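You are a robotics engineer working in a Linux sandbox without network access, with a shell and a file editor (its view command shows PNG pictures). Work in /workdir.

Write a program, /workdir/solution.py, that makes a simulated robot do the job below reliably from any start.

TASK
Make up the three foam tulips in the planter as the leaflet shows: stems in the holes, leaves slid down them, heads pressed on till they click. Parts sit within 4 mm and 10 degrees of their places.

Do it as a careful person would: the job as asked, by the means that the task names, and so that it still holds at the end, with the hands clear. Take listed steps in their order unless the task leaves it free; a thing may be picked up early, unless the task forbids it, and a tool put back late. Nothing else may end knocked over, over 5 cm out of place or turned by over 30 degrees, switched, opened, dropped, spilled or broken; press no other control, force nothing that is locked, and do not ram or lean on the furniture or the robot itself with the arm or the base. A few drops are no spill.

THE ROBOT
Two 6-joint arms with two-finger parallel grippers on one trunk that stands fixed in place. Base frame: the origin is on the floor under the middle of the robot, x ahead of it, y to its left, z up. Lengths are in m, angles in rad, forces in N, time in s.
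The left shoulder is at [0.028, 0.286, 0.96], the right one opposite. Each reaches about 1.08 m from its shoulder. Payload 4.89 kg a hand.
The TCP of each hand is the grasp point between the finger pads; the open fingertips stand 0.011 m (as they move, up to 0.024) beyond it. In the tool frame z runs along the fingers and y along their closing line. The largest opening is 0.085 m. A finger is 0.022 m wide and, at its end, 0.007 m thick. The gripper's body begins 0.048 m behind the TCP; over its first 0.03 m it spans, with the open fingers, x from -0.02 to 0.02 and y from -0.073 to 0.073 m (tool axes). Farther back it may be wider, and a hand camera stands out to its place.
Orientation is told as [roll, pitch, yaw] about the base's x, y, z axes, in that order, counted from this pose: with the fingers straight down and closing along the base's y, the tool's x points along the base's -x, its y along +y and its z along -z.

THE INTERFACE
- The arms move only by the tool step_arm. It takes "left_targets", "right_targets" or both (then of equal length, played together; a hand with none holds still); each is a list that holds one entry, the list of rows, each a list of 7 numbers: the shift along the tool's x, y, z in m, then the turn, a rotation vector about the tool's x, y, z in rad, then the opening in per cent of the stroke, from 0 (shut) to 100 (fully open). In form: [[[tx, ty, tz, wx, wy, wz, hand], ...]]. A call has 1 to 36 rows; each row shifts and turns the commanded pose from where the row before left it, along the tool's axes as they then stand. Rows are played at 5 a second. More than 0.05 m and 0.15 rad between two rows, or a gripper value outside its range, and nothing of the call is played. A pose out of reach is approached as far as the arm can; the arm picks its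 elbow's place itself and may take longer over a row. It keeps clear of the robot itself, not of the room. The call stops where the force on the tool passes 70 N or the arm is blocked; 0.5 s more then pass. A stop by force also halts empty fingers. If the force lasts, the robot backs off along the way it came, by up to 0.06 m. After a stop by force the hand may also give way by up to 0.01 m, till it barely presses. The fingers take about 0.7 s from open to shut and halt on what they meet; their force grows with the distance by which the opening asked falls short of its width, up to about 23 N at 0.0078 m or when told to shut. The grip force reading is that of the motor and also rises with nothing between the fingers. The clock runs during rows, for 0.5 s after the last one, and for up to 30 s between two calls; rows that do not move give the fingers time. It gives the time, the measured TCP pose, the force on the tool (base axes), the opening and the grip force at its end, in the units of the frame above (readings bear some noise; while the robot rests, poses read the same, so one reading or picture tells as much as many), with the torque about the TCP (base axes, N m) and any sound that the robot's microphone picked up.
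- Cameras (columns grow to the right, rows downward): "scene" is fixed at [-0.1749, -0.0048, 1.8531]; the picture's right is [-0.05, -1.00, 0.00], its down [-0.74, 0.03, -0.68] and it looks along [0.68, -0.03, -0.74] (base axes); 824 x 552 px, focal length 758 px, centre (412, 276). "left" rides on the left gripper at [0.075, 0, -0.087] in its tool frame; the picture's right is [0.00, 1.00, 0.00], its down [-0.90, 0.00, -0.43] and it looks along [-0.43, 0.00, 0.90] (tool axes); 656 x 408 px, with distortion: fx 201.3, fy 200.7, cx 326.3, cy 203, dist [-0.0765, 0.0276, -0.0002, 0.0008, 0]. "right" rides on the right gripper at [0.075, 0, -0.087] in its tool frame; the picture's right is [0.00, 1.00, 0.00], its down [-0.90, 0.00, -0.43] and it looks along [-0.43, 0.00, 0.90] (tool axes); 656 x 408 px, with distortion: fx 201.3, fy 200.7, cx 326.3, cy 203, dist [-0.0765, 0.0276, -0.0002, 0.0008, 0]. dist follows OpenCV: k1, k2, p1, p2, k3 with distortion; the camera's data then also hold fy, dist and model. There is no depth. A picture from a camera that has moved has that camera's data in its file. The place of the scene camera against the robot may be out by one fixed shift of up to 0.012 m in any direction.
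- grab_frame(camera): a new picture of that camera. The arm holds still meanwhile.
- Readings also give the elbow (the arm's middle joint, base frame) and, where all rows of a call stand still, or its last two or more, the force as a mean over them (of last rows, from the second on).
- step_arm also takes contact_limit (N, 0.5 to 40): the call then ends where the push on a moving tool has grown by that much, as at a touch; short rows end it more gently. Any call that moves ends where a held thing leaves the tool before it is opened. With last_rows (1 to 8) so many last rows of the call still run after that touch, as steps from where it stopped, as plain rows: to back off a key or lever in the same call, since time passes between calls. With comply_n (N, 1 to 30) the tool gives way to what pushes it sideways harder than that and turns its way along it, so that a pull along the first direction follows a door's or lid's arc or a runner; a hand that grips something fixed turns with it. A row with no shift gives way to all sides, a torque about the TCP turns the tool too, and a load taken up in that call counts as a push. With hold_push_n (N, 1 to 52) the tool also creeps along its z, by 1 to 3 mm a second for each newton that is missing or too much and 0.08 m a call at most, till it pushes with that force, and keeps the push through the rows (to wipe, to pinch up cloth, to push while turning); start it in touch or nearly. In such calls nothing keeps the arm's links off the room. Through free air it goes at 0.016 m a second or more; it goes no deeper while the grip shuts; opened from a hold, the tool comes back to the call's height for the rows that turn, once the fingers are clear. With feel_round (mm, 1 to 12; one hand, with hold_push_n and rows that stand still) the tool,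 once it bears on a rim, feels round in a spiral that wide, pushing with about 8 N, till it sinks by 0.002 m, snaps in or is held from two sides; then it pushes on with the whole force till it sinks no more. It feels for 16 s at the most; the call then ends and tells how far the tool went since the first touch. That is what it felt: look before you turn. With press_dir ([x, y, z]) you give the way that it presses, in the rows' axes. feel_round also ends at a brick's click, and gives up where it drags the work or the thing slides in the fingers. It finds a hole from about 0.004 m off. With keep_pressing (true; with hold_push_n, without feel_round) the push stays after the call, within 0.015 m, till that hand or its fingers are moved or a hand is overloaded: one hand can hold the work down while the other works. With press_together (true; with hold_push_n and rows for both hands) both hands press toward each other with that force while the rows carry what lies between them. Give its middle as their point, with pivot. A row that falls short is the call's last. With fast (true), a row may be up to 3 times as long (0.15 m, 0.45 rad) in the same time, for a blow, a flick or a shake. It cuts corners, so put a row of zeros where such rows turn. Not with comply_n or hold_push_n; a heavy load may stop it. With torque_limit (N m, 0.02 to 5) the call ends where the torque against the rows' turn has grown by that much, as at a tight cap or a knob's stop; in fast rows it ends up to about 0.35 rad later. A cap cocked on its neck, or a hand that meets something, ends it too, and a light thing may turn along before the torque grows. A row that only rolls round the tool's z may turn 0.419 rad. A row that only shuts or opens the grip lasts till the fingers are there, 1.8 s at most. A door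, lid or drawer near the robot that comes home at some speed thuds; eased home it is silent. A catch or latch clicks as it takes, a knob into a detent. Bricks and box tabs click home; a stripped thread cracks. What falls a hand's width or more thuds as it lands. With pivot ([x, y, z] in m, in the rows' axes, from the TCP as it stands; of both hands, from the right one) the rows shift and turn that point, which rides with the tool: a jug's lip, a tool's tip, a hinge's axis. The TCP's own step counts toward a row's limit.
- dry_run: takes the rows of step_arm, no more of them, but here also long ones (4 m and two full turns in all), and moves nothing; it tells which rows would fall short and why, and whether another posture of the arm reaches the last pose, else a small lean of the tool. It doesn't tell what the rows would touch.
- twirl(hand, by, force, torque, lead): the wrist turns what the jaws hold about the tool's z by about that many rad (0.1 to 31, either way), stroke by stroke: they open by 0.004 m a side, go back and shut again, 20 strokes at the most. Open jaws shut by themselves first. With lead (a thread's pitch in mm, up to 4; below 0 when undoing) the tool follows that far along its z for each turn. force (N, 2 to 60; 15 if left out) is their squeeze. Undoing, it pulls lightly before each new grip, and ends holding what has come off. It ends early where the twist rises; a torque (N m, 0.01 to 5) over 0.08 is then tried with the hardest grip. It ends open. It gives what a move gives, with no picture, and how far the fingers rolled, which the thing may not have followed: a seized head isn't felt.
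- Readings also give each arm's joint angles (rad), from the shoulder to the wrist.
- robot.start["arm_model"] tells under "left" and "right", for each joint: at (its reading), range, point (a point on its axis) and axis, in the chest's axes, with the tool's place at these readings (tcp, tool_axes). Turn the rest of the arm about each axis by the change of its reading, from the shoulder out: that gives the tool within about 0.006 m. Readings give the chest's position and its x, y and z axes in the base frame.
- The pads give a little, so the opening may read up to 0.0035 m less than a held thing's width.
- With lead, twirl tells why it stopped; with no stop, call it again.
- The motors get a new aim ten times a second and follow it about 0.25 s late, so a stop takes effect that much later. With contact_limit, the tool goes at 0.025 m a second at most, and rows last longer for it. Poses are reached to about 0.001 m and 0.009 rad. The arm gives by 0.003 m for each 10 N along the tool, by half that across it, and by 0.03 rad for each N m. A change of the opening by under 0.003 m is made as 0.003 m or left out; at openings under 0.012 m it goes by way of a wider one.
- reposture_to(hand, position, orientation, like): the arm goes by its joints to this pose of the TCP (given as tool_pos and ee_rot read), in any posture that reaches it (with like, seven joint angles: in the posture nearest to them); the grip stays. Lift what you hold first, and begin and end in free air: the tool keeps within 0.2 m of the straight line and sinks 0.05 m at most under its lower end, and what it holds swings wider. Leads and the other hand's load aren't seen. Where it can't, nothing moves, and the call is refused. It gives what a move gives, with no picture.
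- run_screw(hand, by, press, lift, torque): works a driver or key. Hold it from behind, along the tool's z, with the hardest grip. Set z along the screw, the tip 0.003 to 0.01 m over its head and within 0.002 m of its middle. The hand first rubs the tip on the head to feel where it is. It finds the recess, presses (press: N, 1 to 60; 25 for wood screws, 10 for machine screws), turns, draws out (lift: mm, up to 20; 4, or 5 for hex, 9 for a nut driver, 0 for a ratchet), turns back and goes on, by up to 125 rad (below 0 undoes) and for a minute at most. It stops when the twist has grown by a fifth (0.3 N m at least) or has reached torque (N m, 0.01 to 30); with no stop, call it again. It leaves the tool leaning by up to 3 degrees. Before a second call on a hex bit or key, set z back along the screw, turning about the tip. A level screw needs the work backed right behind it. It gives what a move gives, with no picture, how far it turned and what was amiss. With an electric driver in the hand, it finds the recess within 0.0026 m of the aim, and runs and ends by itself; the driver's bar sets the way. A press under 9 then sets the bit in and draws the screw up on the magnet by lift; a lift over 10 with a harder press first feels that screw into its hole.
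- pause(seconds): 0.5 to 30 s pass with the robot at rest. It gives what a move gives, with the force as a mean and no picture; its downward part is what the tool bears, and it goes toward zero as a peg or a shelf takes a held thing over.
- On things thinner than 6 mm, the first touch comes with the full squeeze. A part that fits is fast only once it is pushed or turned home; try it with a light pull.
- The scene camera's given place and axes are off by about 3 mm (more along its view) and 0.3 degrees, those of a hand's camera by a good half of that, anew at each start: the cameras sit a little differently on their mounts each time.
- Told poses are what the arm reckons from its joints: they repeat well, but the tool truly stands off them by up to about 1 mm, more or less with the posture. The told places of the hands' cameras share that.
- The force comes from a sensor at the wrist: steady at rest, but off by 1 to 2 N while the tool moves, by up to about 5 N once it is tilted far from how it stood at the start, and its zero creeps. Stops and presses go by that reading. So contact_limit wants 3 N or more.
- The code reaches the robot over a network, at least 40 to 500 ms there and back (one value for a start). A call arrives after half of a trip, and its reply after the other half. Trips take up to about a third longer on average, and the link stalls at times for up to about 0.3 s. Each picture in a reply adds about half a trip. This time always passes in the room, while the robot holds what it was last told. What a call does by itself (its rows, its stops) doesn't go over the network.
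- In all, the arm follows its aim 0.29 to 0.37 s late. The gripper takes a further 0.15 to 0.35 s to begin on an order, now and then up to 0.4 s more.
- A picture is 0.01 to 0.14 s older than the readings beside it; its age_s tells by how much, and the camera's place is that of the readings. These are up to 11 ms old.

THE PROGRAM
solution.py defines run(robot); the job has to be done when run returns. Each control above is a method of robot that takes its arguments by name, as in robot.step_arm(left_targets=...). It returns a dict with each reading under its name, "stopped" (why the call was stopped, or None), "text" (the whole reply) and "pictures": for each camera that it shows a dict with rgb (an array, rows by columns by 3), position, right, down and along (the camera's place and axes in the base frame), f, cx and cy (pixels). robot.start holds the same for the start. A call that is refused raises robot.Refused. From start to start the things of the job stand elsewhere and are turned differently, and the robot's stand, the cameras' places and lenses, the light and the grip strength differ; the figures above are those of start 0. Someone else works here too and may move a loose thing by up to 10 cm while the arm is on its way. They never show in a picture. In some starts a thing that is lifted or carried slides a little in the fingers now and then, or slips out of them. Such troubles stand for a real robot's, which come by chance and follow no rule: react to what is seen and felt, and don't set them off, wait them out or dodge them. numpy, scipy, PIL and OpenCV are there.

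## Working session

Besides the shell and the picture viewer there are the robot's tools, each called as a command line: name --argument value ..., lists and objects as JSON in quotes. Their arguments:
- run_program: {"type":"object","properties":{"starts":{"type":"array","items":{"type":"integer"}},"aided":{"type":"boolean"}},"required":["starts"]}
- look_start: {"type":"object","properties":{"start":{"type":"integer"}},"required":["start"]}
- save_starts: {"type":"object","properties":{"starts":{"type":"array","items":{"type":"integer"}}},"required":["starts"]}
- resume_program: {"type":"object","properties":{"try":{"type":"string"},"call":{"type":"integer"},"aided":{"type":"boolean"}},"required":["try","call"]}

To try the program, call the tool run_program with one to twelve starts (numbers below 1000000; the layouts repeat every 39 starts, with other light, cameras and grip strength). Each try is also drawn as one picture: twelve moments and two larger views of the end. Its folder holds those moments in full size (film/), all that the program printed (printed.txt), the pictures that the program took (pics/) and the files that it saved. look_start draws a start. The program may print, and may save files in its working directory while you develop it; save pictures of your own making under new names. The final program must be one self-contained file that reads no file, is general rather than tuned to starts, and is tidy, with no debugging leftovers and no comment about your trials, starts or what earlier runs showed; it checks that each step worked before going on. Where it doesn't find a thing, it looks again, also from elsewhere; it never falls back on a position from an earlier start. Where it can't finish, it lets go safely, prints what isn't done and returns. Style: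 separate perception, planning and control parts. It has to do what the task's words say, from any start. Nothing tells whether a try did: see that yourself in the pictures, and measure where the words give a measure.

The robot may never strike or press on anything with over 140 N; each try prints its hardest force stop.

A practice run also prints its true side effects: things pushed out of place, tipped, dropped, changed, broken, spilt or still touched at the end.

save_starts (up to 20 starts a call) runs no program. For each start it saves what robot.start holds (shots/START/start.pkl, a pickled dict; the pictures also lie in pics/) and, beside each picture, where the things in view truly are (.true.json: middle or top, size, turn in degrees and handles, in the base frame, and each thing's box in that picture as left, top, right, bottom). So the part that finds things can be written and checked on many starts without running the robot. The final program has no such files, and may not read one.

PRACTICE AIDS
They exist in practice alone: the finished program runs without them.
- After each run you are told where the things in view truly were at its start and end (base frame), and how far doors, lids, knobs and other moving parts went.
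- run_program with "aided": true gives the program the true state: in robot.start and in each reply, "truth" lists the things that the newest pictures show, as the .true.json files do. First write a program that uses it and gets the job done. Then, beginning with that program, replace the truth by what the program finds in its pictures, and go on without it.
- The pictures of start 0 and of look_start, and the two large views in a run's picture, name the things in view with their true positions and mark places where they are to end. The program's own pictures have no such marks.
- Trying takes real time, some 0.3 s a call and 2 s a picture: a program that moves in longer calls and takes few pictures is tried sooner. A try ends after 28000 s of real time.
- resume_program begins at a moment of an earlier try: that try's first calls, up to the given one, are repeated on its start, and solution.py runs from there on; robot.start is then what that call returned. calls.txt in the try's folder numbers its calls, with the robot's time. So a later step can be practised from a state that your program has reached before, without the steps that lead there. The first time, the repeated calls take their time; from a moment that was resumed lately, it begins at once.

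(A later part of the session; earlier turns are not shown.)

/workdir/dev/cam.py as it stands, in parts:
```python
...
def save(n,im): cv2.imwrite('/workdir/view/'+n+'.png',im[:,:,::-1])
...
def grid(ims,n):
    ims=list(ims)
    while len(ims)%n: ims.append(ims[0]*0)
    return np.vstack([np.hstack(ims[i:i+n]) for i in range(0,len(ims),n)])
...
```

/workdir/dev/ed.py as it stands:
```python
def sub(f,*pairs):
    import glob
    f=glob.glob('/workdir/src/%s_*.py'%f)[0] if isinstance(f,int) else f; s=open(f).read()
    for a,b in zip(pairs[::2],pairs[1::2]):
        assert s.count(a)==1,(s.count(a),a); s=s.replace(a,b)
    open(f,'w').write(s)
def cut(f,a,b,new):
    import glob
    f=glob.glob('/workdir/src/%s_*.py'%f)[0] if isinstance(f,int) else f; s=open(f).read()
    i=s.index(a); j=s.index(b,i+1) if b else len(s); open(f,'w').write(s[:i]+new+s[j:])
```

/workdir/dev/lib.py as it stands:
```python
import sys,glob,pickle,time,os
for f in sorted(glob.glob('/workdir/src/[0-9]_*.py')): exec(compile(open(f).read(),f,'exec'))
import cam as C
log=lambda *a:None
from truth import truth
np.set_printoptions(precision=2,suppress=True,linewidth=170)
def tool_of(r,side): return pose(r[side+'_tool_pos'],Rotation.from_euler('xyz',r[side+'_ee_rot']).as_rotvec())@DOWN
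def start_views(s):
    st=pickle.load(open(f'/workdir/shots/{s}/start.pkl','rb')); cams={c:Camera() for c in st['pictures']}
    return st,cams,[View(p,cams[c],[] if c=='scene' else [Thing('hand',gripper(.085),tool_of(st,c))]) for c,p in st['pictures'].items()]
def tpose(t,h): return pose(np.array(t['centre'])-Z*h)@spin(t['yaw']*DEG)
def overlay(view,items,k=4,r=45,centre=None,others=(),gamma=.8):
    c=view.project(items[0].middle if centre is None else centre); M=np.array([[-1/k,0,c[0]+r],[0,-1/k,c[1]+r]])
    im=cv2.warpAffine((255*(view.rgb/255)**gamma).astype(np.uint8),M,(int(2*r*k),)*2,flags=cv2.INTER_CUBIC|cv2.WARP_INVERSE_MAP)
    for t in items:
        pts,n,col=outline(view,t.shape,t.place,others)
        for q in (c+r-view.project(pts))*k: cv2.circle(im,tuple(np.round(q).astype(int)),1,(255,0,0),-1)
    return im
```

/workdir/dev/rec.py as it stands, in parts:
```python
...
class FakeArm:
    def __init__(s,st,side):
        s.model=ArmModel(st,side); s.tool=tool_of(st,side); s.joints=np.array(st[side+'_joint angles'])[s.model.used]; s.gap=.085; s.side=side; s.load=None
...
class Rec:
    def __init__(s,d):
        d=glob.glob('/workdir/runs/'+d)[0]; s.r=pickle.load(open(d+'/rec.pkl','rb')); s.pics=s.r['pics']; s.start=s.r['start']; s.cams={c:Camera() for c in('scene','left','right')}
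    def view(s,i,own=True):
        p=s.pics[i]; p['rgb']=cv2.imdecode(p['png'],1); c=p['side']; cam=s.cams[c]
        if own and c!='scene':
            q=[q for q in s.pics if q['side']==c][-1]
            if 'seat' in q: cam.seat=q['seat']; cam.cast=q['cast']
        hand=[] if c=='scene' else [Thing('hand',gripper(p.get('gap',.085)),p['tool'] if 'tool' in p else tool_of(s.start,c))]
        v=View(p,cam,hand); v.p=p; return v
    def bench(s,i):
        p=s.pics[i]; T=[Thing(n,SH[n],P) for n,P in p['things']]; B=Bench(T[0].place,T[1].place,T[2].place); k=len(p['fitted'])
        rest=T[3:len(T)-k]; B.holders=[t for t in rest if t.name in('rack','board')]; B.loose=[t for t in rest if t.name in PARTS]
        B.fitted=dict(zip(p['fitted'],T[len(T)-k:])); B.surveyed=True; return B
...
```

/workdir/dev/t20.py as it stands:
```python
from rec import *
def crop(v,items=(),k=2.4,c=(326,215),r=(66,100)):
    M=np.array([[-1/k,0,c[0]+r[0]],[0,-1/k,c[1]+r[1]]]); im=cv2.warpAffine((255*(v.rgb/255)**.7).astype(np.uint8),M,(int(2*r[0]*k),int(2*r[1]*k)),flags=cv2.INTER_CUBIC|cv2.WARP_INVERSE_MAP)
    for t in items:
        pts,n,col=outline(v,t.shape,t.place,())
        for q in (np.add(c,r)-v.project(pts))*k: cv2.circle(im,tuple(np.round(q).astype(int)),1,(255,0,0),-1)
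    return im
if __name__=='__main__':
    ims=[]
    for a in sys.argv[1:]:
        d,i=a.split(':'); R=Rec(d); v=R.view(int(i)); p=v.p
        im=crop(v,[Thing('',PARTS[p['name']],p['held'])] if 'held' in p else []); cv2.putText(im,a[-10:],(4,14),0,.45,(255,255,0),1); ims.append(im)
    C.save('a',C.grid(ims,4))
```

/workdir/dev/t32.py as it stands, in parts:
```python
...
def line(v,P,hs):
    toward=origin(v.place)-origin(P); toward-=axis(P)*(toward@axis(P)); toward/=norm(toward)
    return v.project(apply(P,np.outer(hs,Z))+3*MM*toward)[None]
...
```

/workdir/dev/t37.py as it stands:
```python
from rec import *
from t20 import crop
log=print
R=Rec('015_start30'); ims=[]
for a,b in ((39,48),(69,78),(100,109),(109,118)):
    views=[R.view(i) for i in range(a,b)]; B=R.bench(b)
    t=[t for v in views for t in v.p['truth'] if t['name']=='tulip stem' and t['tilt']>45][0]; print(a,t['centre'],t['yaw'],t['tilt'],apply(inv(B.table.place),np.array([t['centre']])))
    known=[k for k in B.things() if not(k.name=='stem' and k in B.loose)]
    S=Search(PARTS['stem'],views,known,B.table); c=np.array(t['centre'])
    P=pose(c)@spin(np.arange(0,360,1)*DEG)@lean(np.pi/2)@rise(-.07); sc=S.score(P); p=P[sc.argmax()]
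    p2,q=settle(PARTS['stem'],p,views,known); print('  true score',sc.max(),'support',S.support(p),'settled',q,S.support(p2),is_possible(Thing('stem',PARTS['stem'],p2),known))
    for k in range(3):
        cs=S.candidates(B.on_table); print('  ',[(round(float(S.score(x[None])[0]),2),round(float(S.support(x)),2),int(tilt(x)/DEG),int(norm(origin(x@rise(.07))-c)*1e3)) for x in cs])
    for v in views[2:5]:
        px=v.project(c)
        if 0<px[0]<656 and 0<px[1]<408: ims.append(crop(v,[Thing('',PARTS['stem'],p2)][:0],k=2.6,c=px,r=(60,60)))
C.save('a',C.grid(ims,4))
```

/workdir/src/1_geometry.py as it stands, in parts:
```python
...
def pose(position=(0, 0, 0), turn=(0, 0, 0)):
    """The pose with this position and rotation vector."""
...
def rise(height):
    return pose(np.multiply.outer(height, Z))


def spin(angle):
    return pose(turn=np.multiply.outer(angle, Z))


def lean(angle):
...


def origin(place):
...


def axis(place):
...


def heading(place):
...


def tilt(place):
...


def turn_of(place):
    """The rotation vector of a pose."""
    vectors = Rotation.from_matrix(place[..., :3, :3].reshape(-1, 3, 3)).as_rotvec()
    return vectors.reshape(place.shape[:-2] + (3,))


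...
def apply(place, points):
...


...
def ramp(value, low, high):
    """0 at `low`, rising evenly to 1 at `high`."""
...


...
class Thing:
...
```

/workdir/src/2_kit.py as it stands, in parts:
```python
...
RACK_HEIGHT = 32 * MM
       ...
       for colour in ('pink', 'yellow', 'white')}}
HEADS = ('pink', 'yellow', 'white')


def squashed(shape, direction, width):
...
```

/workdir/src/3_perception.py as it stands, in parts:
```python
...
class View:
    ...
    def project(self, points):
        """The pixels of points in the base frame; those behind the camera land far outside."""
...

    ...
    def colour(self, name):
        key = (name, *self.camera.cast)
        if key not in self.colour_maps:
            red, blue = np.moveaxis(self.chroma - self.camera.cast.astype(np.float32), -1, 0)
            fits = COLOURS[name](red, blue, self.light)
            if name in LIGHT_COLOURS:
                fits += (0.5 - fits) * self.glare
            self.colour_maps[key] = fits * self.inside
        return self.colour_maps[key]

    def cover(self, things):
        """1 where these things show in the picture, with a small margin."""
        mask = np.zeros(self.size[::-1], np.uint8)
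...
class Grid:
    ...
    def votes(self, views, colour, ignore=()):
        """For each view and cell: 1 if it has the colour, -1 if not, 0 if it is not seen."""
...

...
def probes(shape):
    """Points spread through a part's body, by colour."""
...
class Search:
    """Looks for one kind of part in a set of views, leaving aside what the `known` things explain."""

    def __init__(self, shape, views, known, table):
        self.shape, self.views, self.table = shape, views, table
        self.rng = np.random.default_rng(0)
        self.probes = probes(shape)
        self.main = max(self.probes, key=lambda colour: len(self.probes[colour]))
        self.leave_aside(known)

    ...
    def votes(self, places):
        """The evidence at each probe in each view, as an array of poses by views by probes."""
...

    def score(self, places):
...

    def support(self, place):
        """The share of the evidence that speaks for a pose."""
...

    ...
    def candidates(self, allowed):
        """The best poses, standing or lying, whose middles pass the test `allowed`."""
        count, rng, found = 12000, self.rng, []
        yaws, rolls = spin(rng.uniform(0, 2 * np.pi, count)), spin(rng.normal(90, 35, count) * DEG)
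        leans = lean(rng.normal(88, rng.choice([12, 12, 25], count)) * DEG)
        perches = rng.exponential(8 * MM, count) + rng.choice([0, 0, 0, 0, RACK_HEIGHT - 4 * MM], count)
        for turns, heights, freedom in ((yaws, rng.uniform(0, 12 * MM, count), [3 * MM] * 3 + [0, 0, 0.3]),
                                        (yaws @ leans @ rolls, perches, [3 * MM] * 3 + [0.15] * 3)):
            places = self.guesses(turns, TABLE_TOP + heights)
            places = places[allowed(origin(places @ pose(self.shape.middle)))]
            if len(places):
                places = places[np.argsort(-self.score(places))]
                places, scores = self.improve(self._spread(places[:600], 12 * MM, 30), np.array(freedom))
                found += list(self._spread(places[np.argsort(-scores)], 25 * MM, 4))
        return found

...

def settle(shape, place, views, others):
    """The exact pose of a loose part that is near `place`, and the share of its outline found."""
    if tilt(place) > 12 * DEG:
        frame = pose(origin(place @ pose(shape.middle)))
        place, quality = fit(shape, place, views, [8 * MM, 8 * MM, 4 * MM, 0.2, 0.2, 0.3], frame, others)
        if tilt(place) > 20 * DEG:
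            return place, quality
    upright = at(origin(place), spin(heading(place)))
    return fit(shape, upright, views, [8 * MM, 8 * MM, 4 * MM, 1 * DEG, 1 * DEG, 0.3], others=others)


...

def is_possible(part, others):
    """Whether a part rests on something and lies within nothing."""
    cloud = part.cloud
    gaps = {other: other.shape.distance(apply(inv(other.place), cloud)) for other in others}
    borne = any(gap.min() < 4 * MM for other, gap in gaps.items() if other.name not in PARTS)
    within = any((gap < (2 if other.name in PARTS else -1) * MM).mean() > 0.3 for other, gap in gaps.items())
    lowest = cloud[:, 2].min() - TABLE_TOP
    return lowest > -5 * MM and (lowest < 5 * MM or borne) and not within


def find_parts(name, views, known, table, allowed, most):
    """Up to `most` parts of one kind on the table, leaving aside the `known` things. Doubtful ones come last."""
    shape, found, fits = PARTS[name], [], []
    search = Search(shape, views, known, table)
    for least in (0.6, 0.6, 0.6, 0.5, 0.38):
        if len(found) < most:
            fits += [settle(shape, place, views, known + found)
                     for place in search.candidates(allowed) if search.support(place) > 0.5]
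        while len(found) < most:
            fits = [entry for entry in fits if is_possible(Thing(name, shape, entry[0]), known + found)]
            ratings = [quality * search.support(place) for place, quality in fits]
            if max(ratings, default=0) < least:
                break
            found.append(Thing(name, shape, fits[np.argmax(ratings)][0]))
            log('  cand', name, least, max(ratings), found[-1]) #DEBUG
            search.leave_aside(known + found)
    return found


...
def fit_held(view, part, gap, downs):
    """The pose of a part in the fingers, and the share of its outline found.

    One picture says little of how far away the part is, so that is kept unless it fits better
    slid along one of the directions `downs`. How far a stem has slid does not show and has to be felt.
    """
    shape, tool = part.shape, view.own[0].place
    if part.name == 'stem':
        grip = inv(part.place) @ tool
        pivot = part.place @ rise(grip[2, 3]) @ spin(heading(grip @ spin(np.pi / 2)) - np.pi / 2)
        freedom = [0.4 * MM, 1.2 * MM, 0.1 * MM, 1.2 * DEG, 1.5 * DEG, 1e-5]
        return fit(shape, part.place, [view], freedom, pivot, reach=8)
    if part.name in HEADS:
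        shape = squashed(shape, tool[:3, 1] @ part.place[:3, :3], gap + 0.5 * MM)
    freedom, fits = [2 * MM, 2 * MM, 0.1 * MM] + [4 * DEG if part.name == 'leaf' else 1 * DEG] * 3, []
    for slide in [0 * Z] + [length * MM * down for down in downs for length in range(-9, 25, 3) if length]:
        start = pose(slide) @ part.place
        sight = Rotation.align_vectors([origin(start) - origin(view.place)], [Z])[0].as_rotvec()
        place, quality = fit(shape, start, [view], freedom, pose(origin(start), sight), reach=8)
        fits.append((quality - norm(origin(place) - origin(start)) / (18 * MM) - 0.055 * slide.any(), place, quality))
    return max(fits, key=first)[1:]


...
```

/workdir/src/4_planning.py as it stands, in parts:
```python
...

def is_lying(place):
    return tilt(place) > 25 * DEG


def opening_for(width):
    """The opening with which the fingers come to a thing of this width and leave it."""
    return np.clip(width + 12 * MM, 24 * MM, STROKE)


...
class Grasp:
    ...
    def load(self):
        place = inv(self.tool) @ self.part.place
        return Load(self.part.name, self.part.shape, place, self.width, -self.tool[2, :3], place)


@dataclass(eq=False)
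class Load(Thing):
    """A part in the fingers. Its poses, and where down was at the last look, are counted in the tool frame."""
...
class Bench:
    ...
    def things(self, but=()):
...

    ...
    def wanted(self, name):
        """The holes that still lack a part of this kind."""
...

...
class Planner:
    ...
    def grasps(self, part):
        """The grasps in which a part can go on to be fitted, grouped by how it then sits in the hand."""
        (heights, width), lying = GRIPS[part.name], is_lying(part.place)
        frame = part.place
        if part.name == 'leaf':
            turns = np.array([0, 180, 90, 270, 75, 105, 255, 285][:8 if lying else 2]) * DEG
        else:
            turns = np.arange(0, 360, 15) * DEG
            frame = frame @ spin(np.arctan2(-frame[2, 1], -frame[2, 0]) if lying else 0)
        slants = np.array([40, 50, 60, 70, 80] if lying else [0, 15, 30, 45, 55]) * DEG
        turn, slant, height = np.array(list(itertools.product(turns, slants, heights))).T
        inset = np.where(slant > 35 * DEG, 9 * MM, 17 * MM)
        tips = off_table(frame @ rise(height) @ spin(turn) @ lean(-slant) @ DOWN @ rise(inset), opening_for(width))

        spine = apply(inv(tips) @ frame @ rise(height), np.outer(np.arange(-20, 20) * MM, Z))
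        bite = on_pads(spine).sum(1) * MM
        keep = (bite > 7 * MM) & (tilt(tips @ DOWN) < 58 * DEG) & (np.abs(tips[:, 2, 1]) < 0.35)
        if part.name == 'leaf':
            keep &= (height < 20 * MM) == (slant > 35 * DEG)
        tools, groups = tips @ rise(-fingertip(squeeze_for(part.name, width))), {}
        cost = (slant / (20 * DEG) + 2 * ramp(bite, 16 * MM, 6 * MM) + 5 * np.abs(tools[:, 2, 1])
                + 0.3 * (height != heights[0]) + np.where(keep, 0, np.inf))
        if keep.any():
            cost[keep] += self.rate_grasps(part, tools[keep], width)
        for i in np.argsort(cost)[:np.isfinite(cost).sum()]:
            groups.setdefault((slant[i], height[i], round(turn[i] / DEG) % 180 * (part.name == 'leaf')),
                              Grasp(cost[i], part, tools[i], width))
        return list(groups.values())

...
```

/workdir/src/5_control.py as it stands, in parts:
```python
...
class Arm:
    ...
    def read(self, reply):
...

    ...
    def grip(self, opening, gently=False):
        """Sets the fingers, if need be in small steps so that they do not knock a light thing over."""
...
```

```bash
cd /workdir/dev && cat t38.py | head -30; python t37.py
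```

```text
from rec import *
for d,rng in (('015_start30',list(range(39,48))+list(range(100,109))),('015_start33',range(14,23)),('015_start35',range(14,23)),('014_start100',range(25,34))):
  R=Rec(d); vs=[R.view(i) for i in rng]
  for i,v in zip(rng,vs):
    T=[t for t in v.p['truth'] if t['name']=='tulip stem' and t['tilt']>45]
    if not T: continue
    c=np.array(T[0]['centre']); best=None
    px=v.project(c)
    if not(10<px[0]<646 and 10<px[1]<398) or sample(v.clear,px[None,None])[0,0]<.9: continue
    x,y=np.round(px).astype(int); ch=(v.chroma-v.camera.cast)[y-3:y+4,x-3:x+4].reshape(-1,2); k=ch.sum(1).argsort()[:4]
    print(d,i,'dist %.2f'%norm(c-origin(v.place)),ch[k].mean(0),'light %.2f'%v.light[y-3:y+4,x-3:x+4].ravel()[k].mean(),'green %.2f'%v.colour('green')[y-3:y+4,x-3:x+4].max(), 'table sd',(v.chroma-v.camera.cast)[y+6:y+12,x+6:x+12].reshape(-1,2).std(0))
39 [0.441, 0.107, 0.723] -34.0 90 [[-0.38 -0.13  0.  ]]
  true score -1.222499 support 0.31927952 settled 0.571154137040845 0.42259297 True
   [(0.1, 0.48, 0, 578), (-0.66, 0.0, 0, 417), (-0.86, 0.0, 0, 284), (-0.91, 0.08, 0, 671), (-0.0, 0.0, 102, 172), (-0.27, 0.0, 111, 176), (-0.35, 0.0, 104, 310), (-0.41, 0.0, 111, 202)]
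   [(0.11, 0.49, 0, 579), (-0.65, 0.0, 0, 417), (-0.94, 0.09, 0, 670), (-0.99, 0.0, 0, 366), (-0.02, 0.0, 89, 174), (-0.13, 0.0, 92, 173), (-0.4, 0.0, 105, 315), (-0.47, 0.0, 139, 267)]
   [(0.09, 0.46, 0, 582), (-0.75, 0.0, 0, 420), (-0.98, 0.03, 0, 248), (-1.0, 0.05, 0, 671), (0.0, 0.0, 89, 168), (-0.02, 0.0, 93, 153), (-0.34, 0.0, 101, 310), (-0.35, 0.0, 118, 208)]
69 [0.501, 0.064, 0.723] -33.0 90 [[-0.31 -0.12  0.  ]]
  true score -0.8578538 support 0.37953374 settled 0.6557469197687792 0.54404104 True
   [(0.1, 0.47, 0, 505), (-0.64, 0.0, 0, 348), (-0.84, 0.0, 0, 207), (-0.94, 0.03, 0, 178), (0.0, 0.0, 87, 96), (0.0, 0.0, 90, 81), (0.0, 0.0, 98, 108), (0.0, 0.0, 85, 73)]
   [(-0.12, 0.0, 0, 510), (-0.66, 0.0, 0, 348), (-0.86, 0.02, 0, 216), (-0.9, 0.13, 0, 598), (0.0, 0.0, 95, 95), (0.0, 0.0, 86, 86), (0.0, 0.0, 95, 99), (0.0, 0.0, 85, 91)]
   [(0.1, 0.48, 0, 500), (-0.63, 0.0, 0, 346), (-0.87, 0.0, 0, 211), (-0.94, 0.04, 0, 170), (0.0, 0.0, 100, 96), (0.0, 0.0, 100, 93), (0.0, 0.0, 94, 113), (0.0, 0.0, 87, 83)]
100 [0.669, 0.217, 0.723] 74.0 90 [[-0.3   0.11  0.  ]]
  true score -1.9908758 support 0.18450388 settled 0.2964901860707728 0.17407227 True
   [(0.0, 0.0, 0, 232), (-0.42, 0.0, 0, 199), (0.16, 0.57, 61, 178), (0.13, 0.53, 65, 201), (0.11, 0.5, 59, 220), (0.11, 0.49, 47, 200)]
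   [(0.0, 0.0, 0, 234), (0.0, 0.0, 0, 261), (0.11, 0.49, 51, 207), (0.05, 0.28, 109, 173), (0.04, 0.23, 127, 190), (0.02, 0.27, 36, 254)]
   [(0.0, 0.0, 0, 232), (0.0, 0.0, 0, 259), (-0.43, 0.0, 0, 209), (0.13, 0.51, 54, 211), (0.11, 0.49, 74, 215), (0.09, 0.46, 65, 201), (0.08, 0.44, 40, 200)]
109 [0.669, 0.217, 0.723] 74.0 90 [[-0.3   0.11  0.  ]]
  true score -2.3049438 support 0.22442858 settled 0.3042522340358889 0.21648353 True
   [(0.0, 0.0, 0, 246), (0.0, 0.0, 0, 219), (0.16, 0.58, 63, 188), (0.07, 0.4, 36, 212), (0.04, 0.31, 54, 258), (0.0, 0.0, 88, 170)]
   [(0.0, 0.0, 0, 235), (0.0, 0.0, 0, 205), (0.0, 0.0, 0, 264), (0.08, 0.44, 43, 204), (0.07, 0.41, 56, 221), (0.07, 0.37, 60, 225), (0.01, 0.05, 135, 279)]
   [(0.0, 0.0, 0, 237), (-0.11, 0.0, 0, 210), (0.06, 0.37, 55, 234), (0.0, 0.0, 152, 262), (0.0, 0.0, 102, 213), (0.0, 0.0, 85, 249)]
```

```bash
cd /workdir/dev && cp -r ../src ../src_015 && python - <<'E'
from ed import *
sub(3,"""                fits += (0.5 - fits) * self.glare
""","""                fits += (0.5 - fits) * self.glare
            if name == 'green':
                # A thin stem that is blurred into the table behind it shows only a tinge.
                tinge = ramp(red, -0.04, -0.09) * ramp(blue, -0.03, -0.08)
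                fits = np.maximum(fits, tinge * ramp(cv2.blur(blue, (7, 7)), -0.2, -0.12))
""",
"""        leans = lean(rng.normal(88, rng.choice([12, 12, 25], count)) * DEG)
        perches = rng.exponential(8 * MM, count) + rng.choice([0, 0, 0, 0, RACK_HEIGHT - 4 * MM], count)
""","""        propped = rng.choice([0, 0, 1, 1, 2], count)
        leans = lean(self.shape.rest + propped * rng.normal(0, 12 * DEG, count))
        perches = propped.clip(0, 1) * rng.choice([0, 0, 0, RACK_HEIGHT - 4 * MM], count) + propped * rng.exponential(6 * MM, count)
""")
E
grep -n "PARTS = " -A8 ../src/2_kit.py | head -3
```

```text
27:PARTS = {
28-    'stem': Shape([('green', lathe([(2.4, 0), (3, 1), (3, 126)])),
29-                   ('pale', lathe([(3, 126), (3, 135.5), (2.3, 138.5), (0.9, 140)]))], 4 * MM),
```

```bash
cd /workdir/dev && python - <<'E'
from ed import *
sub(2,"""HEADS = ('pink', 'yellow', 'white')
""","""HEADS = ('pink', 'yellow', 'white')
LYING_TILT = {'stem': 90 * DEG, 'leaf': 87 * DEG, **dict.fromkeys(HEADS, 97 * DEG)}
""")
sub(3,"""    def __init__(self, shape, views, known, table):
        self.shape, self.views, self.table = shape, views, table
        self.rng = np.random.default_rng(0)
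        self.probes = probes(shape)
""","""    def __init__(self, name, views, known, table):
        self.name, self.shape, self.views, self.table = name, PARTS[name], views, table
        self.rng = np.random.default_rng(0)
        self.probes = probes(self.shape)
""",
"""        yaws, rolls = spin(rng.uniform(0, 2 * np.pi, count)), spin(rng.normal(90, 35, count) * DEG)
        propped = rng.choice([0, 0, 1, 1, 2], count)
        leans = lean(self.shape.rest + propped * rng.normal(0, 12 * DEG, count))
        perches = propped.clip(0, 1) * rng.choice([0, 0, 0, RACK_HEIGHT - 4 * MM], count) + propped * rng.exponential(6 * MM, count)
""","""        yaws, propped = spin(rng.uniform(0, 2 * np.pi, count)), rng.choice([0, 1, 1, 2], count)
        leans = lean(LYING_TILT[self.name] + propped * rng.normal(0, 12 * DEG, count))
        rolls = spin(np.pi / 2 + propped * rng.normal(0, 30 * DEG, count))
        perches = (propped > 0) * (rng.exponential(8 * MM, count) + (rng.random(count) < 0.25) * (RACK_HEIGHT - 4 * MM))
""",
"search = Search(shape, views, known, table)","search = Search(name, views, known, table)",
"[settle(shape, place, views, known + found)","[settle(name, place, views, known + found)")
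cut(3,"def settle(","def is_possible(",'''def laid_flat(part):
    """The nearest pose in which a part lies on the table."""
    across = np.cross(Z, axis(part.place))
    turn = (LYING_TILT[part.name] - tilt(part.place)) * across / norm(across)
    flat = pose(part.middle, turn) @ pose(-part.middle) @ part.place
    return rise(TABLE_TOP - apply(flat, np.vstack(part.shape.corners))[:, 2].min()) @ flat


def settle(name, place, views, others):
    """The exact pose of a loose part that is near `place`, and the share of its outline found."""
    shape = PARTS[name]
    if tilt(place) > 12 * DEG:
        frame = pose(origin(place @ pose(shape.middle)))
        place, quality = fit(shape, place, views, [8 * MM, 8 * MM, 4 * MM, 0.2, 0.2, 0.3], frame, others)
        if tilt(place) > 20 * DEG:
            flat = laid_flat(Thing(name, shape, place))
            if norm(apply(flat - place, shape.cloud)).max() > 3.5 * MM:
                return place, quality
            return fit(shape, flat, views, [4 * MM, 4 * MM, 1e-5, 1e-5, 1e-5, 0.1], frame, others)
    upright = at(origin(place), spin(heading(place)))
    return fit(shape, upright, views, [8 * MM, 8 * MM, 4 * MM, 1 * DEG, 1 * DEG, 0.3], others=others)


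def fit_loose(view, part, others):
    """The pose of a loose part from a close view of where it was, and the share of its outline found."""
    if is_lying(part.place):
        freedom = [4 * MM, 4 * MM, 0.1 * MM, 0.2 * DEG, 0.2 * DEG, 8 * DEG]
    else:
        freedom = [4 * MM, 4 * MM, 0.5 * MM, 1 * DEG, 1 * DEG, 8 * DEG if part.name == 'leaf' else 1e-5]
    return fit(part.shape, part.place, [view], freedom, pose(part.middle), others, reach=8)


''')
cut(4,"def is_lying(","def opening_for(","")
sub(1,"def turn_of(place):","def is_lying(place):\n    return tilt(place) > 25 * DEG\n\n\ndef turn_of(place):")
sub(3,"""        grip = inv(part.place) @ tool
        pivot = part.place @ rise(grip[2, 3]) @ spin(heading(grip @ spin(np.pi / 2)) - np.pi / 2)
""","""        pivot = part.place @ rise((inv(part.place) @ tool)[2, 3])
""")
sub(4,"""        place = inv(self.tool) @ self.part.place
        return Load(""","""        place = inv(self.tool) @ self.part.place
        if self.part.name != 'leaf':    # The y of a round part is counted along the fingers' closing line.
            place = place @ spin(np.arctan2(-place[1, 0], place[1, 1]))
        return Load(""",
"keep = (bite > 7 * MM)","keep = (bite > 5.5 * MM)")
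E
sed -i "s/Search(PARTS\['stem'\]/Search('stem'/; s/settle(PARTS\['stem'\]/settle('stem'/" t37.py; python t37.py
cat > t43.py <<'E'
# regression: find_parts on every recorded survey
from rec import *
import re
TR={'stem':('tulip stem',.07),'leaf':('leaf sleeve',.0375),**{h:('head',.03) for h in HEADS}}
pat=sys.argv[1]; names=sys.argv[2].split(',')
for d in sorted(glob.glob('/workdir/runs/'+pat)):
    R=Rec(os.path.basename(d)); L=open(d+'/log.txt').read().split('\n'); ends=[int(l.split()[1][1:]) for l in L if ' stock ' in l][:5]
    starts=[int(l.split()[1][1:]) for l in L if ' planter q ' in l]
    out=[]
    for e in ends:
        a=max(s for s in starts if s<=e)-4
        if e+1>=len(R.pics) or any('load' in R.pics[i] for i in range(a,e+1)): continue
        views=[R.view(i) for i in range(a,e+1)]; B=R.bench(e+1); B.loose=[]
        truth={(t['name'],*np.round(np.array(t['centre'])/.004)):t for v in views for t in v.p['truth']}.values(); s=''
        for name in ('yellow','pink','white','leaf','stem'):
            if name in names:
                n=len(B.wanted(name)); f=find_parts(name,views,B.things(),B.table,B.on_table,n); s+=' %s%d/%d'%(name[0],len(f),n)+'!!'*(len(f)<n)
                for x in f:
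                    c=origin(x.place@rise(TR[name][1])); t=min([t for t in truth if TR[name][0] in t['name']],key=lambda t:norm(c-t['centre'])); er=norm(c-t['centre'])*1e3
                    if er>3 or abs(tilt(x.place)/DEG-t['tilt'])>3 or t['tilt']>20: s+='(e%.1f t%.0f/%d)'%(er,tilt(x.place)/DEG,t['tilt'])+'!!'*int(er>4)
            else: f=[t for t in R.bench(e+1).loose if t.name==name]
            B.loose+=f
        out.append('p%d'%e+s)
    print(os.path.basename(d),' | '.join(out),flush=True)
E
(python t43.py '015_*' yellow,pink,white,leaf,stem > /tmp/a15.txt 2>&1 &) ; timeout 560 python t43.py '014_*' yellow,pink,white,leaf,stem; cat /tmp/a15.txt
```

```text
39 [0.441, 0.107, 0.723] -34.0 90 [[-0.38 -0.13  0.  ]]
  true score 2.8586335 support 0.89506185 settled 0.8499826471217246 0.94469273 True
   [(-0.98, 0.0, 0, 286), (-1.04, 0.0, 0, 248), (-1.05, 0.01, 0, 430), (-1.19, 0.0, 0, 378), (3.67, 0.95, 90, 2), (2.75, 0.89, 87, 2), (1.78, 0.71, 89, 36), (1.46, 0.69, 88, 27)]
   [(0.1, 0.47, 0, 580), (-0.72, 0.0, 0, 419), (-0.96, 0.0, 0, 282), (-1.04, 0.03, 0, 247), (3.77, 0.97, 90, 3), (2.75, 0.88, 87, 2), (1.79, 0.71, 89, 36), (0.95, 0.61, 89, 35)]
   [(-0.66, 0.0, 0, 416), (-1.08, 0.0, 0, 248), (-1.12, 0.0, 0, 228), (-1.15, 0.0, 0, 374), (3.71, 0.97, 89, 3), (2.76, 0.9, 87, 2), (1.7, 0.7, 89, 34), (1.19, 0.65, 98, 10)]
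69 [0.501, 0.064, 0.723] -33.0 90 [[-0.31 -0.12  0.  ]]
  true score 2.6682117 support 0.84518933 settled 0.813444468647295 0.94580466 True
   [(-0.63, 0.0, 0, 347), (-0.81, 0.01, 0, 190), (-0.85, 0.01, 0, 217), (-0.92, 0.03, 0, 226), (4.22, 0.97, 89, 4), (2.97, 0.89, 89, 2), (1.5, 0.65, 89, 34), (0.83, 0.6, 87, 41)]
   [(0.1, 0.48, 0, 507), (-0.69, 0.05, 0, 211), (-0.69, 0.0, 0, 347), (-0.89, 0.01, 0, 186), (4.21, 0.97, 89, 2), (2.85, 0.86, 88, 4), (1.83, 0.73, 87, 25), (1.42, 0.64, 89, 37)]
   [(-0.7, 0.0, 0, 350), (-0.7, 0.09, 0, 214), (-0.8, 0.0, 0, 185), (-0.93, 0.04, 0, 226), (4.28, 0.97, 90, 3), (2.91, 0.85, 88, 5), (1.59, 0.66, 90, 32), (1.29, 0.65, 89, 20)]
100 [0.669, 0.217, 0.723] 74.0 90 [[-0.3   0.11  0.  ]]
  true score 2.714097 support 0.94117016 settled 0.8617445703102667 0.9538712 True
   [(0.0, 0.0, 0, 243), (-0.36, 0.17, 0, 140), (-0.38, 0.12, 0, 218), (-0.43, 0.0, 0, 199), (2.91, 0.95, 93, 1), (1.84, 0.78, 81, 2), (1.73, 0.78, 107, 20), (1.36, 0.69, 89, 27)]
   [(0.0, 0.0, 0, 231), (0.0, 0.0, 0, 257), (-0.01, 0.0, 0, 200), (-0.46, 0.11, 0, 139), (2.96, 0.95, 91, 2), (1.87, 0.8, 97, 18), (1.82, 0.79, 86, 1), (1.57, 0.78, 83, 19)]
   [(0.0, 0.0, 0, 260), (-0.0, 0.0, 0, 226), (-0.41, 0.0, 0, 200), (-0.48, 0.08, 0, 232), (2.9, 0.95, 93, 1), (1.84, 0.81, 81, 3), (1.62, 0.73, 92, 21), (1.48, 0.74, 105, 24)]
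109 [0.669, 0.217, 0.723] 74.0 90 [[-0.3   0.11  0.  ]]
  true score 4.101705 support 0.96925306 settled 0.8722647733045745 0.96523553 True
   [(0.0, 0.0, 0, 256), (0.0, 0.0, 0, 220), (0.0, 0.0, 0, 189), (-0.99, 0.0, 0, 128), (4.24, 0.97, 92, 3), (3.07, 0.89, 94, 10), (2.52, 0.84, 84, 8), (2.46, 0.79, 107, 18)]
   [(0.0, 0.0, 0, 236), (0.0, 0.0, 0, 263), (0.0, 0.0, 0, 200), (-0.86, 0.09, 0, 208), (4.2, 0.96, 90, 3), (3.08, 0.89, 94, 10), (2.79, 0.82, 96, 16), (1.86, 0.77, 92, 41)]
   [(0.0, 0.0, 0, 253), (0.0, 0.0, 0, 210), (0.0, 0.0, 0, 182), (-0.23, 0.01, 0, 197), (4.21, 0.97, 89, 5), (3.14, 0.9, 91, 4), (1.96, 0.78, 88, 39), (1.87, 0.72, 109, 24)]
014_start100 p11 y1/1 p1/1 w1/1 l3/3 s3/3 | p33 y1/1 p1/1 w1/1 l3/3 s1/1(e0.2 t90/90) | p44 y1/1 p1/1 w1/1 l3/3 s1/1(e2.6 t90/90) | p55 y1/1 p1/1 w1/1 l3/3 s1/1(e3.2 t90/90) | p66 y1/1 p1/1 w1/1 l3/3 s1/1(e2.8 t90/90)
014_start101 p11 y1/1 p1/1 w1/1 l3/3 s3/3
014_start78 p11 y1/1(e1.5 t97/98) p1/1 w1/1 l3/3 s3/3 | p42 y1/1(e2.3 t101/98) p1/1 w1/1 l2/2 s0/0 | p78 y1/1(e2.4 t99/97) p0/0 w0/0 l0/0 s0/0 | p97 y1/1 p0/0 w0/0 l0/0 s0/0
014_start88 p11 y1/1 p1/1(e3.4 t0/0) w1/1 l3/3 s3/3 | p62 y1/1 p0/0 w1/1(e0.6 t97/98) l0/0 s0/0
014_start89 p11 y1/1 p1/1 w1/1 l3/3 s3/3
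014_start90 p11 y1/1 p1/1 w1/1 l3/3 s3/3
014_start91 p11 y1/1 p1/1 w1/1 l3/3 s3/3 | p63 y1/1 p0/0 w1/1 l0/0 s0/0
014_start93 p11 y1/1 p1/1 w1/1 l3/3 s3/3 | p47 y1/1 p1/1 w1/1 l1/1 s0/0
014_start94 p11 y1/1 p1/1 w1/1 l3/3 s3/3 | p60 y1/1 p0/0 w1/1(e2.2 t87/84) l0/0 s0/0
014_start95 p11 y1/1 p1/1 w1/1 l3/3 s3/3
014_start96 p11 y1/1 p1/1 w1/1 l3/3 s3/3 | p47 y1/1 p1/1 w1/1 l1/1 s0/0
014_start97 p11 y1/1 p1/1 w1/1 l3/3 s3/3 | p47 y1/1 p1/1 w1/1 l1/1 s0/0
015_start101 p11 y1/1 p1/1 w1/1 l3/3 s3/3 | p40 y1/1 p1/1 w1/1 l2/3!! s0/0 | p50 y1/1 p1/1 w1/1 l2/3!! s0/0 | p69 y1/1 p1/1 w1/1 l0/1!! s0/0 | p78 y1/1 p1/1 w1/1 l0/1!! s0/0
015_start25 p11 y1/1 p1/1 w1/1 l3/3 s3/3 | p56 y1/1(e1.4 t97/98) p1/1(e1.8 t97/97) w1/1 l0/0 s0/0 | p79 y1/1(e1.9 t91/97) p0/0 w0/0 l0/0 s0/0 | p105 y1/1(e2.5 t100/97) p0/0 w0/0 l0/0 s0/0
015_start26 p11 y1/1 p1/1 w1/1 l3/3 s3/3 | p45 y1/1 p1/1 w1/1 l1/2!! s0/0 | p55 y1/1 p1/1 w1/1 l1/2!!(e6.4 t83/87)!! s0/0 | p66 y1/1 p1/1 w1/1 l1/2!!(e2.1 t87/87) s0/0 | p76 y1/1 p1/1 w1/1 l1/2!!(e0.8 t87/87) s0/0
015_start27 p11 y1/1 p1/1 w1/1 l3/3 s3/3
```

```bash
cd /workdir/dev && sleep 120; tail -8 /tmp/a15.txt; cat > t44.py <<'E'
from rec import *
from t20 import crop
R=Rec('015_start26'); ims=[]
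for a,e in ((82,90),(91,99)):
    views=[R.view(i) for i in range(a,e+1)]; B=R.bench(e+1)
    ts=[t for v in views for t in v.p['truth'] if 'leaf sleeve' in t['name'] and t['centre'][2]<.8]; t=ts[0]; print(t['centre'],t['yaw'],t['tilt'],apply(inv(B.table.place),np.array([t['centre']])),origin(inv(B.table.place)@B.planter.place),origin(inv(B.table.place)@B.leaflet.place))
    P=pose(np.array(t['centre'])-.0375*Z)@spin(t['yaw']*DEG); known=[k for k in B.things() if not(k.name=='leaf' and k in B.loose)]
    S=Search('leaf',views,known,B.table); p,q=settle('leaf',P,views,known); print(' score',S.votes(P[None]).mean(2),'support',S.support(p),'q',q,is_possible(Thing('leaf',PARTS['leaf'],p),known))
    cs=S.candidates(B.on_table); print('  ',[(round(float(S.score(x[None])[0]),2),round(float(S.support(x)),2),int(tilt(x)/DEG),int(norm(origin(x)-origin(P))*1e3)) for x in cs])
    if a==82:
      for v in views:
        px=v.project(np.array(t['centre']))
        if 0<px[0]<656 and 0<px[1]<408: ims.append(crop(v,[Thing('',PARTS['leaf'],p)],k=2.6,c=px,r=(60,60)))
C.save('a',C.grid(ims,4))
E
python t44.py
```

```text
015_start27 p11 y1/1 p1/1 w1/1 l3/3 s3/3
015_start28 p11 y1/1 p1/1 w1/1 l3/3 s3/3
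015_start30 p11 y1/1 p1/1 w1/1 l3/3 s3/3 | p22 y1/1 p1/1 w1/1 l3/3 s3/3(e1.1 t90/90) | p47 y1/1 p1/1 w1/1 l3/3 s1/1(e3.0 t90/90) | p56 y1/1 p1/1 w1/1 l3/3 s1/1(e2.4 t90/90) | p67 y1/1 p1/1 w1/1 l3/3 s1/1(e1.7 t90/90)
015_start31 p11 y1/1 p1/1 w1/1 l3/3 s3/3
015_start32 p11 y1/1 p1/1 w1/1 l3/3 s3/3
015_start33 p11 y1/1 p1/1 w1/1 l3/3 s3/3 | p22 y1/1 p1/1 w1/1 l3/3 s3/3(e1.3 t90/90) | p43 y1/1(e1.2 t97/98) p1/1 w1/1 l3/3 s1/1(e1.2 t84/85) | p68 y1/1(e1.1 t97/98) p1/1 w1/1 l3/3 s1/1(e0.8 t90/90)
015_start34 p11 y1/1 p1/1 w1/1 l3/3 s3/3 | p63 y1/1 p0/0 w1/1 l0/0 s0/0
015_start35 p11 y1/1 p1/1 w1/1 l3/3 s3/3 | p22 y1/1 p1/1 w1/1 l3/3 s3/3(e0.6 t90/90) | p43 y1/1 p1/1 w1/1 l3/3 s1/1(e0.6 t90/90)Traceback (most recent call last):
  File "/workdir/dev/t44.py", line 6, in <module>
    ts=[t for v in views for t in v.p['truth'] if 'leaf sleeve' in t['name'] and t['centre'][2]<.8]; t=ts[0]; print(t['centre'],t['yaw'],t['tilt'],apply(inv(B.table.place),np.array([t['centre']])),origin(inv(B.table.place)@B.planter.place),origin(inv(B.table.place)@B.leaflet.place))
                                                                                                       ~~^^^
IndexError: list index out of range
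```

View /workdir/view/a.png

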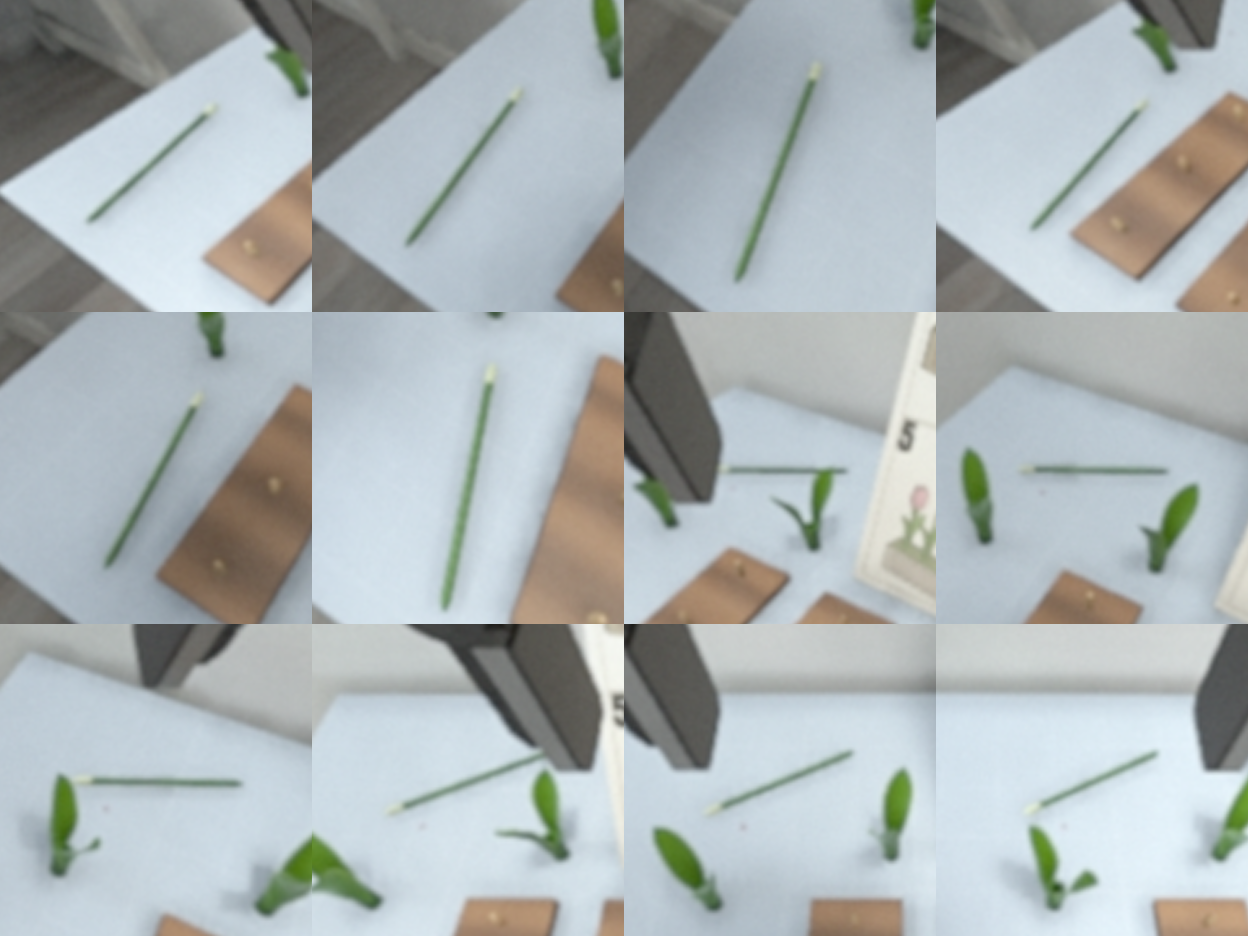

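```bash
cd /workdir && for f in runs/01[1-5]_*/log.txt; do grep -q FAULT $f && continue; awk -v f=$f '/PICK/{p=$1; n=$4} /left the tool|is not in the hand/{print f, n, "call+" $1-p, substr($0,1,140)}' $f | sed 's/runs.//; s/.log.txt//; s/  */ /g' | cut -c1-170; done
```

```text
011_start1 <pink call+7 162 p49 mv 2 e [0.0 -0.1 0.6] 0.00 F [0.2 0.4 0.7] gap 28.80 3.30 t 330.30 stopped in row 2 (right hand): the held thing left the tool;
011_start3 <yellow call+6 200 p63 mv 2 e [0.3 0.4 -0.9] 0.51 F [0.5 0.1 -0.8] gap 30.40 1.60 t 345.10 stopped in row 2 (right hand): the held thing left the tool
011_start6 <pink call+8 170 p54 mv 5 e [0.1 0.0 -14.5] 0.00 F [0.3 -0.1 -0.3] gap 30.00 2.00 t 341.10 stopped in row 3 (right hand): the held thing left the to
011_start6 <pink call+8 170 p54 SETBACK the right arm did not get through: stopped in row 3 (right hand): the held thing left the tool; the commanded pose is now th
011_start6 <pink call+-162 <run_path>.Setback: the right arm did not get through: stopped in row 3 (right hand): the held thing left the tool; the commanded pose is no
011_start9 <pink call+7 161 p53 mv 2 e [-0.1 0.0 0.1] 0.00 F [0.2 -0.7 0.5] gap 29.60 2.40 t 321.00 stopped in row 2 (right hand): the held thing left the tool
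012_start0 <pink call+8 228 p67 mv 10 8 e [0.1 0.0 -27.6] 0.22 F [0.4 -0.1 0.3] gap 32.00 5.00 t 502.50 stopped in row 1 (right hand): the held thing left the t
012_start0 <pink call+8 228 p67 SETBACK a move was stopped: stopped in row 1 (right hand): the held thing left the tool; the commanded pose is now the measured one
012_start0 <pink call+9 229 p67 mv 9 15 e [-0.2 0.1 -1.3] 0.00 F [0.4 -0.1 0.1] gap 30.70 0.00 t 505.00 stopped in row 9 (right hand): the held thing left the t
012_start0 <pink call+9 229 p67 SETBACK a move was stopped: stopped in row 9 (right hand): the held thing left the tool; the commanded pose is now the measured one
012_start0 <pink call+12 232 p68 SETBACK the pink part is not in the hand
012_start0 <pink call+12 283 p88 mv 17 3.50 e [0.4 0.3 20.4] 0.23 F [-1.5 -1.4 0.2] gap 55.30 0.10 t 647.00 stopped in row 11 (right hand): the held thing left t
012_start0 <pink call+12 283 p88 SETBACK a move was stopped: stopped in row 11 (right hand): the held thing left the tool; the commanded pose is now the measured one
012_start0 <pink call+15 286 p89 SETBACK the pink part is not in the hand
012_start3 <pink call+10 156 p46 SETBACK the pink part is not in the hand
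012_start3 <pink call+7 214 p67 mv 2 e [0.0 -0.3 -0.9] 0.00 F [1.3 -0.4 -1.7] gap 30.80 2.10 t 423.20 stopped in row 2 (right hand): the held thing left the to
012_start3 <pink call+7 214 p67 SETBACK a move was stopped: stopped in row 2 (right hand): the held thing left the tool; the commanded pose is now the measured one
012_start3 <white call+9 272 p83 mv 2 e [0.3 0.0 -0.7] 0.00 F [0.4 0.0 -1.0] gap 30.40 2.40 t 547.60 stopped in row 2 (right hand): the held thing left the tool
012_start3 <white call+9 272 p83 SETBACK a move was stopped: stopped in row 2 (right hand): the held thing left the tool; the commanded pose is now the measured one
012_start6 <white call+7 223 p63 mv 2 e [-0.1 0.0 0.5] 0.00 F [0.3 0.0 0.1] gap 30.40 1.70 t 462.90 stopped in row 2 (right hand): the held thing left the tool;
012_start6 <white call+7 223 p63 SETBACK a move was stopped: stopped in row 2 (right hand): the held thing left the tool; the commanded pose is now the measured one
012_start6 <yellow call+6 278 p79 mv 2 e [-0.2 -0.1 -1.0] 0.00 F [0.3 0.3 0.5] gap 30.40 1.10 t 585.50 stopped in row 2 (right hand): the held thing left the too
012_start6 <yellow call+6 278 p79 SETBACK a move was stopped: stopped in row 2 (right hand): the held thing left the tool; the commanded pose is now the measured one
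014_start100 <stem call+9 71 p23 mv 18 e [55.7 -23.4 71.6] 2.70 F [0.7 -0.5 1.6] gap 0.00 22.30 t 158.50 stopped in row 12 (right hand): the held thing left the
014_start100 <stem call+9 71 p23 SETBACK a move was stopped in row 12 (right hand): the held thing left the tool
014_start100 <stem call+11 73 p24 SETBACK the stem part is not in the hand
014_start100 <stem call+9 237 p78 mv 4 e [-0.2 0.0 -0.2] 0.31 F [0.1 0.7 -0.2] gap 0.00 19.90 t 585.50 stopped in row 4 (right hand): the held thing left the too
014_start100 <stem call+9 237 p78 SETBACK a move was stopped in row 4 (right hand): the held thing left the tool
014_start100 <stem call+11 239 p79 SETBACK the stem part is not in the hand
014_start78 <yellow call+25 305 p87 mv 23 e [-257.7 203.8 87.5] 66.90 F [0.0 -0.4 0.1] gap 21.80 0.20 t 715.70 stopped in row 8 (right hand): the held thing left t
014_start78 <yellow call+25 305 p87 SETBACK a move was stopped in row 8 (right hand): the held thing left the tool
014_start78 <yellow call+29 309 p88 SETBACK the yellow part is not in the hand
015_start25 <pink call+11 158 p46 mv 20 e [-42.5 42.0 -16.2] 4.01 F [0.8 1.2 0.0] gap 21.60 0.10 t 321.10 stopped in row 15 (right hand): the held thing left the
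015_start25 <pink call+11 158 p46 SETBACK a move was stopped in row 15 (right hand): the held thing left the tool
015_start25 <pink call+15 162 p47 SETBACK the pink part is not in the hand
015_start36 <pink call+8 214 p66 mv 4 e [-0.6 0.4 -0.0] 0.43 F [-0.1 1.1 0.5] gap 21.30 0.00 t 481.90 stopped in row 4 (right hand): the held thing left the too
015_start36 <pink call+8 214 p66 SETBACK a move was stopped in row 4 (right hand): the held thing left the tool
015_start36 <pink call+12 218 p67 SETBACK the pink part is not in the hand
```

```bash
cd /workdir/dev && cat > t45.py <<'E'
from rec import *
rows=[]
for d in sorted(glob.glob('/workdir/runs/01[45]_*')):
    R=Rec(os.path.basename(d))
    for l in open(d+'/log.txt'):
        w=l.split()
        if len(w)>4 and w[2]=='planter' and w[3][0]=='0' and w[4][0]=='[':
            i=int(w[1][1:]); p=R.pics[i]; pl=dict(p['things'])['planter']; e=np.array(p['position'])-origin(pl)-.056*Z
            if float(w[3])<.68: print(os.path.basename(d),i,l.strip()[8:],'elev %d'%(np.arcsin(e[2]/norm(e))/DEG),'hand tilt %d'%(tilt(p['tool']@DOWN)/DEG),p.get('load',[''])[0],len(p['fitted']))
E
python t45.py
```

```text
014_start78 81   planter 0.20 [0.0 -0.4 0.0] -0.25 elev 58 hand tilt 50 yellow 8
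014_start88 48   planter 0.67 [1.3 0.0 -0.0] 0.02 elev 65 hand tilt 45 pink 6
014_start88 49   planter 0.57 [0.2 0.1 -0.0] 0.31 elev 65 hand tilt 45 pink 6
014_start88 50   planter 0.60 [-0.0 -0.2 -0.0] -0.01 elev 65 hand tilt 46 pink 6
014_start88 65   planter 0.50 [2.4 -1.5 -0.0] -0.74 elev 53 hand tilt 50 white 7
014_start88 66   planter 0.51 [-0.3 1.4 -0.0] 0.93 elev 48 hand tilt 50 white 7
014_start94 64   planter 0.48 [-1.1 1.8 0.0] 0.35 elev 47 hand tilt 60 white 7
015_start25 59   planter 0.63 [0.4 -2.1 -0.0] 0.20 elev 50 hand tilt 60 pink 6
015_start25 60   planter 0.62 [0.2 -0.1 -0.0] -0.14 elev 45 hand tilt 60 pink 6
015_start25 83   planter 0.49 [-0.0 -0.5 -0.0] -0.11 elev 49 hand tilt 61 yellow 8
015_start25 95   planter 0.57 [-0.0 -0.7 0.0] -0.06 elev 49 hand tilt 62 yellow 8
015_start25 109    planter 0.56 [2.3 -0.7 0.0] 0.02 elev 51 hand tilt 59 yellow 8
015_start25 110    planter 0.61 [-0.5 0.4 0.0] -0.03 elev 51 hand tilt 59 yellow 8
015_start33 46   planter 0.42 [-0.2 0.4 -0.0] 0.32 elev 52 hand tilt 49 stem 2
015_start33 57   planter 0.54 [-0.3 -0.1 -0.0] -0.83 elev 51 hand tilt 49 stem 2
015_start33 58   planter 0.63 [-1.0 0.8 -0.0] 0.09 elev 45 hand tilt 49 stem 2
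015_start33 135    planter 0.67 [-0.0 0.1 -0.0] 0.11 elev 76 hand tilt 0  9
```

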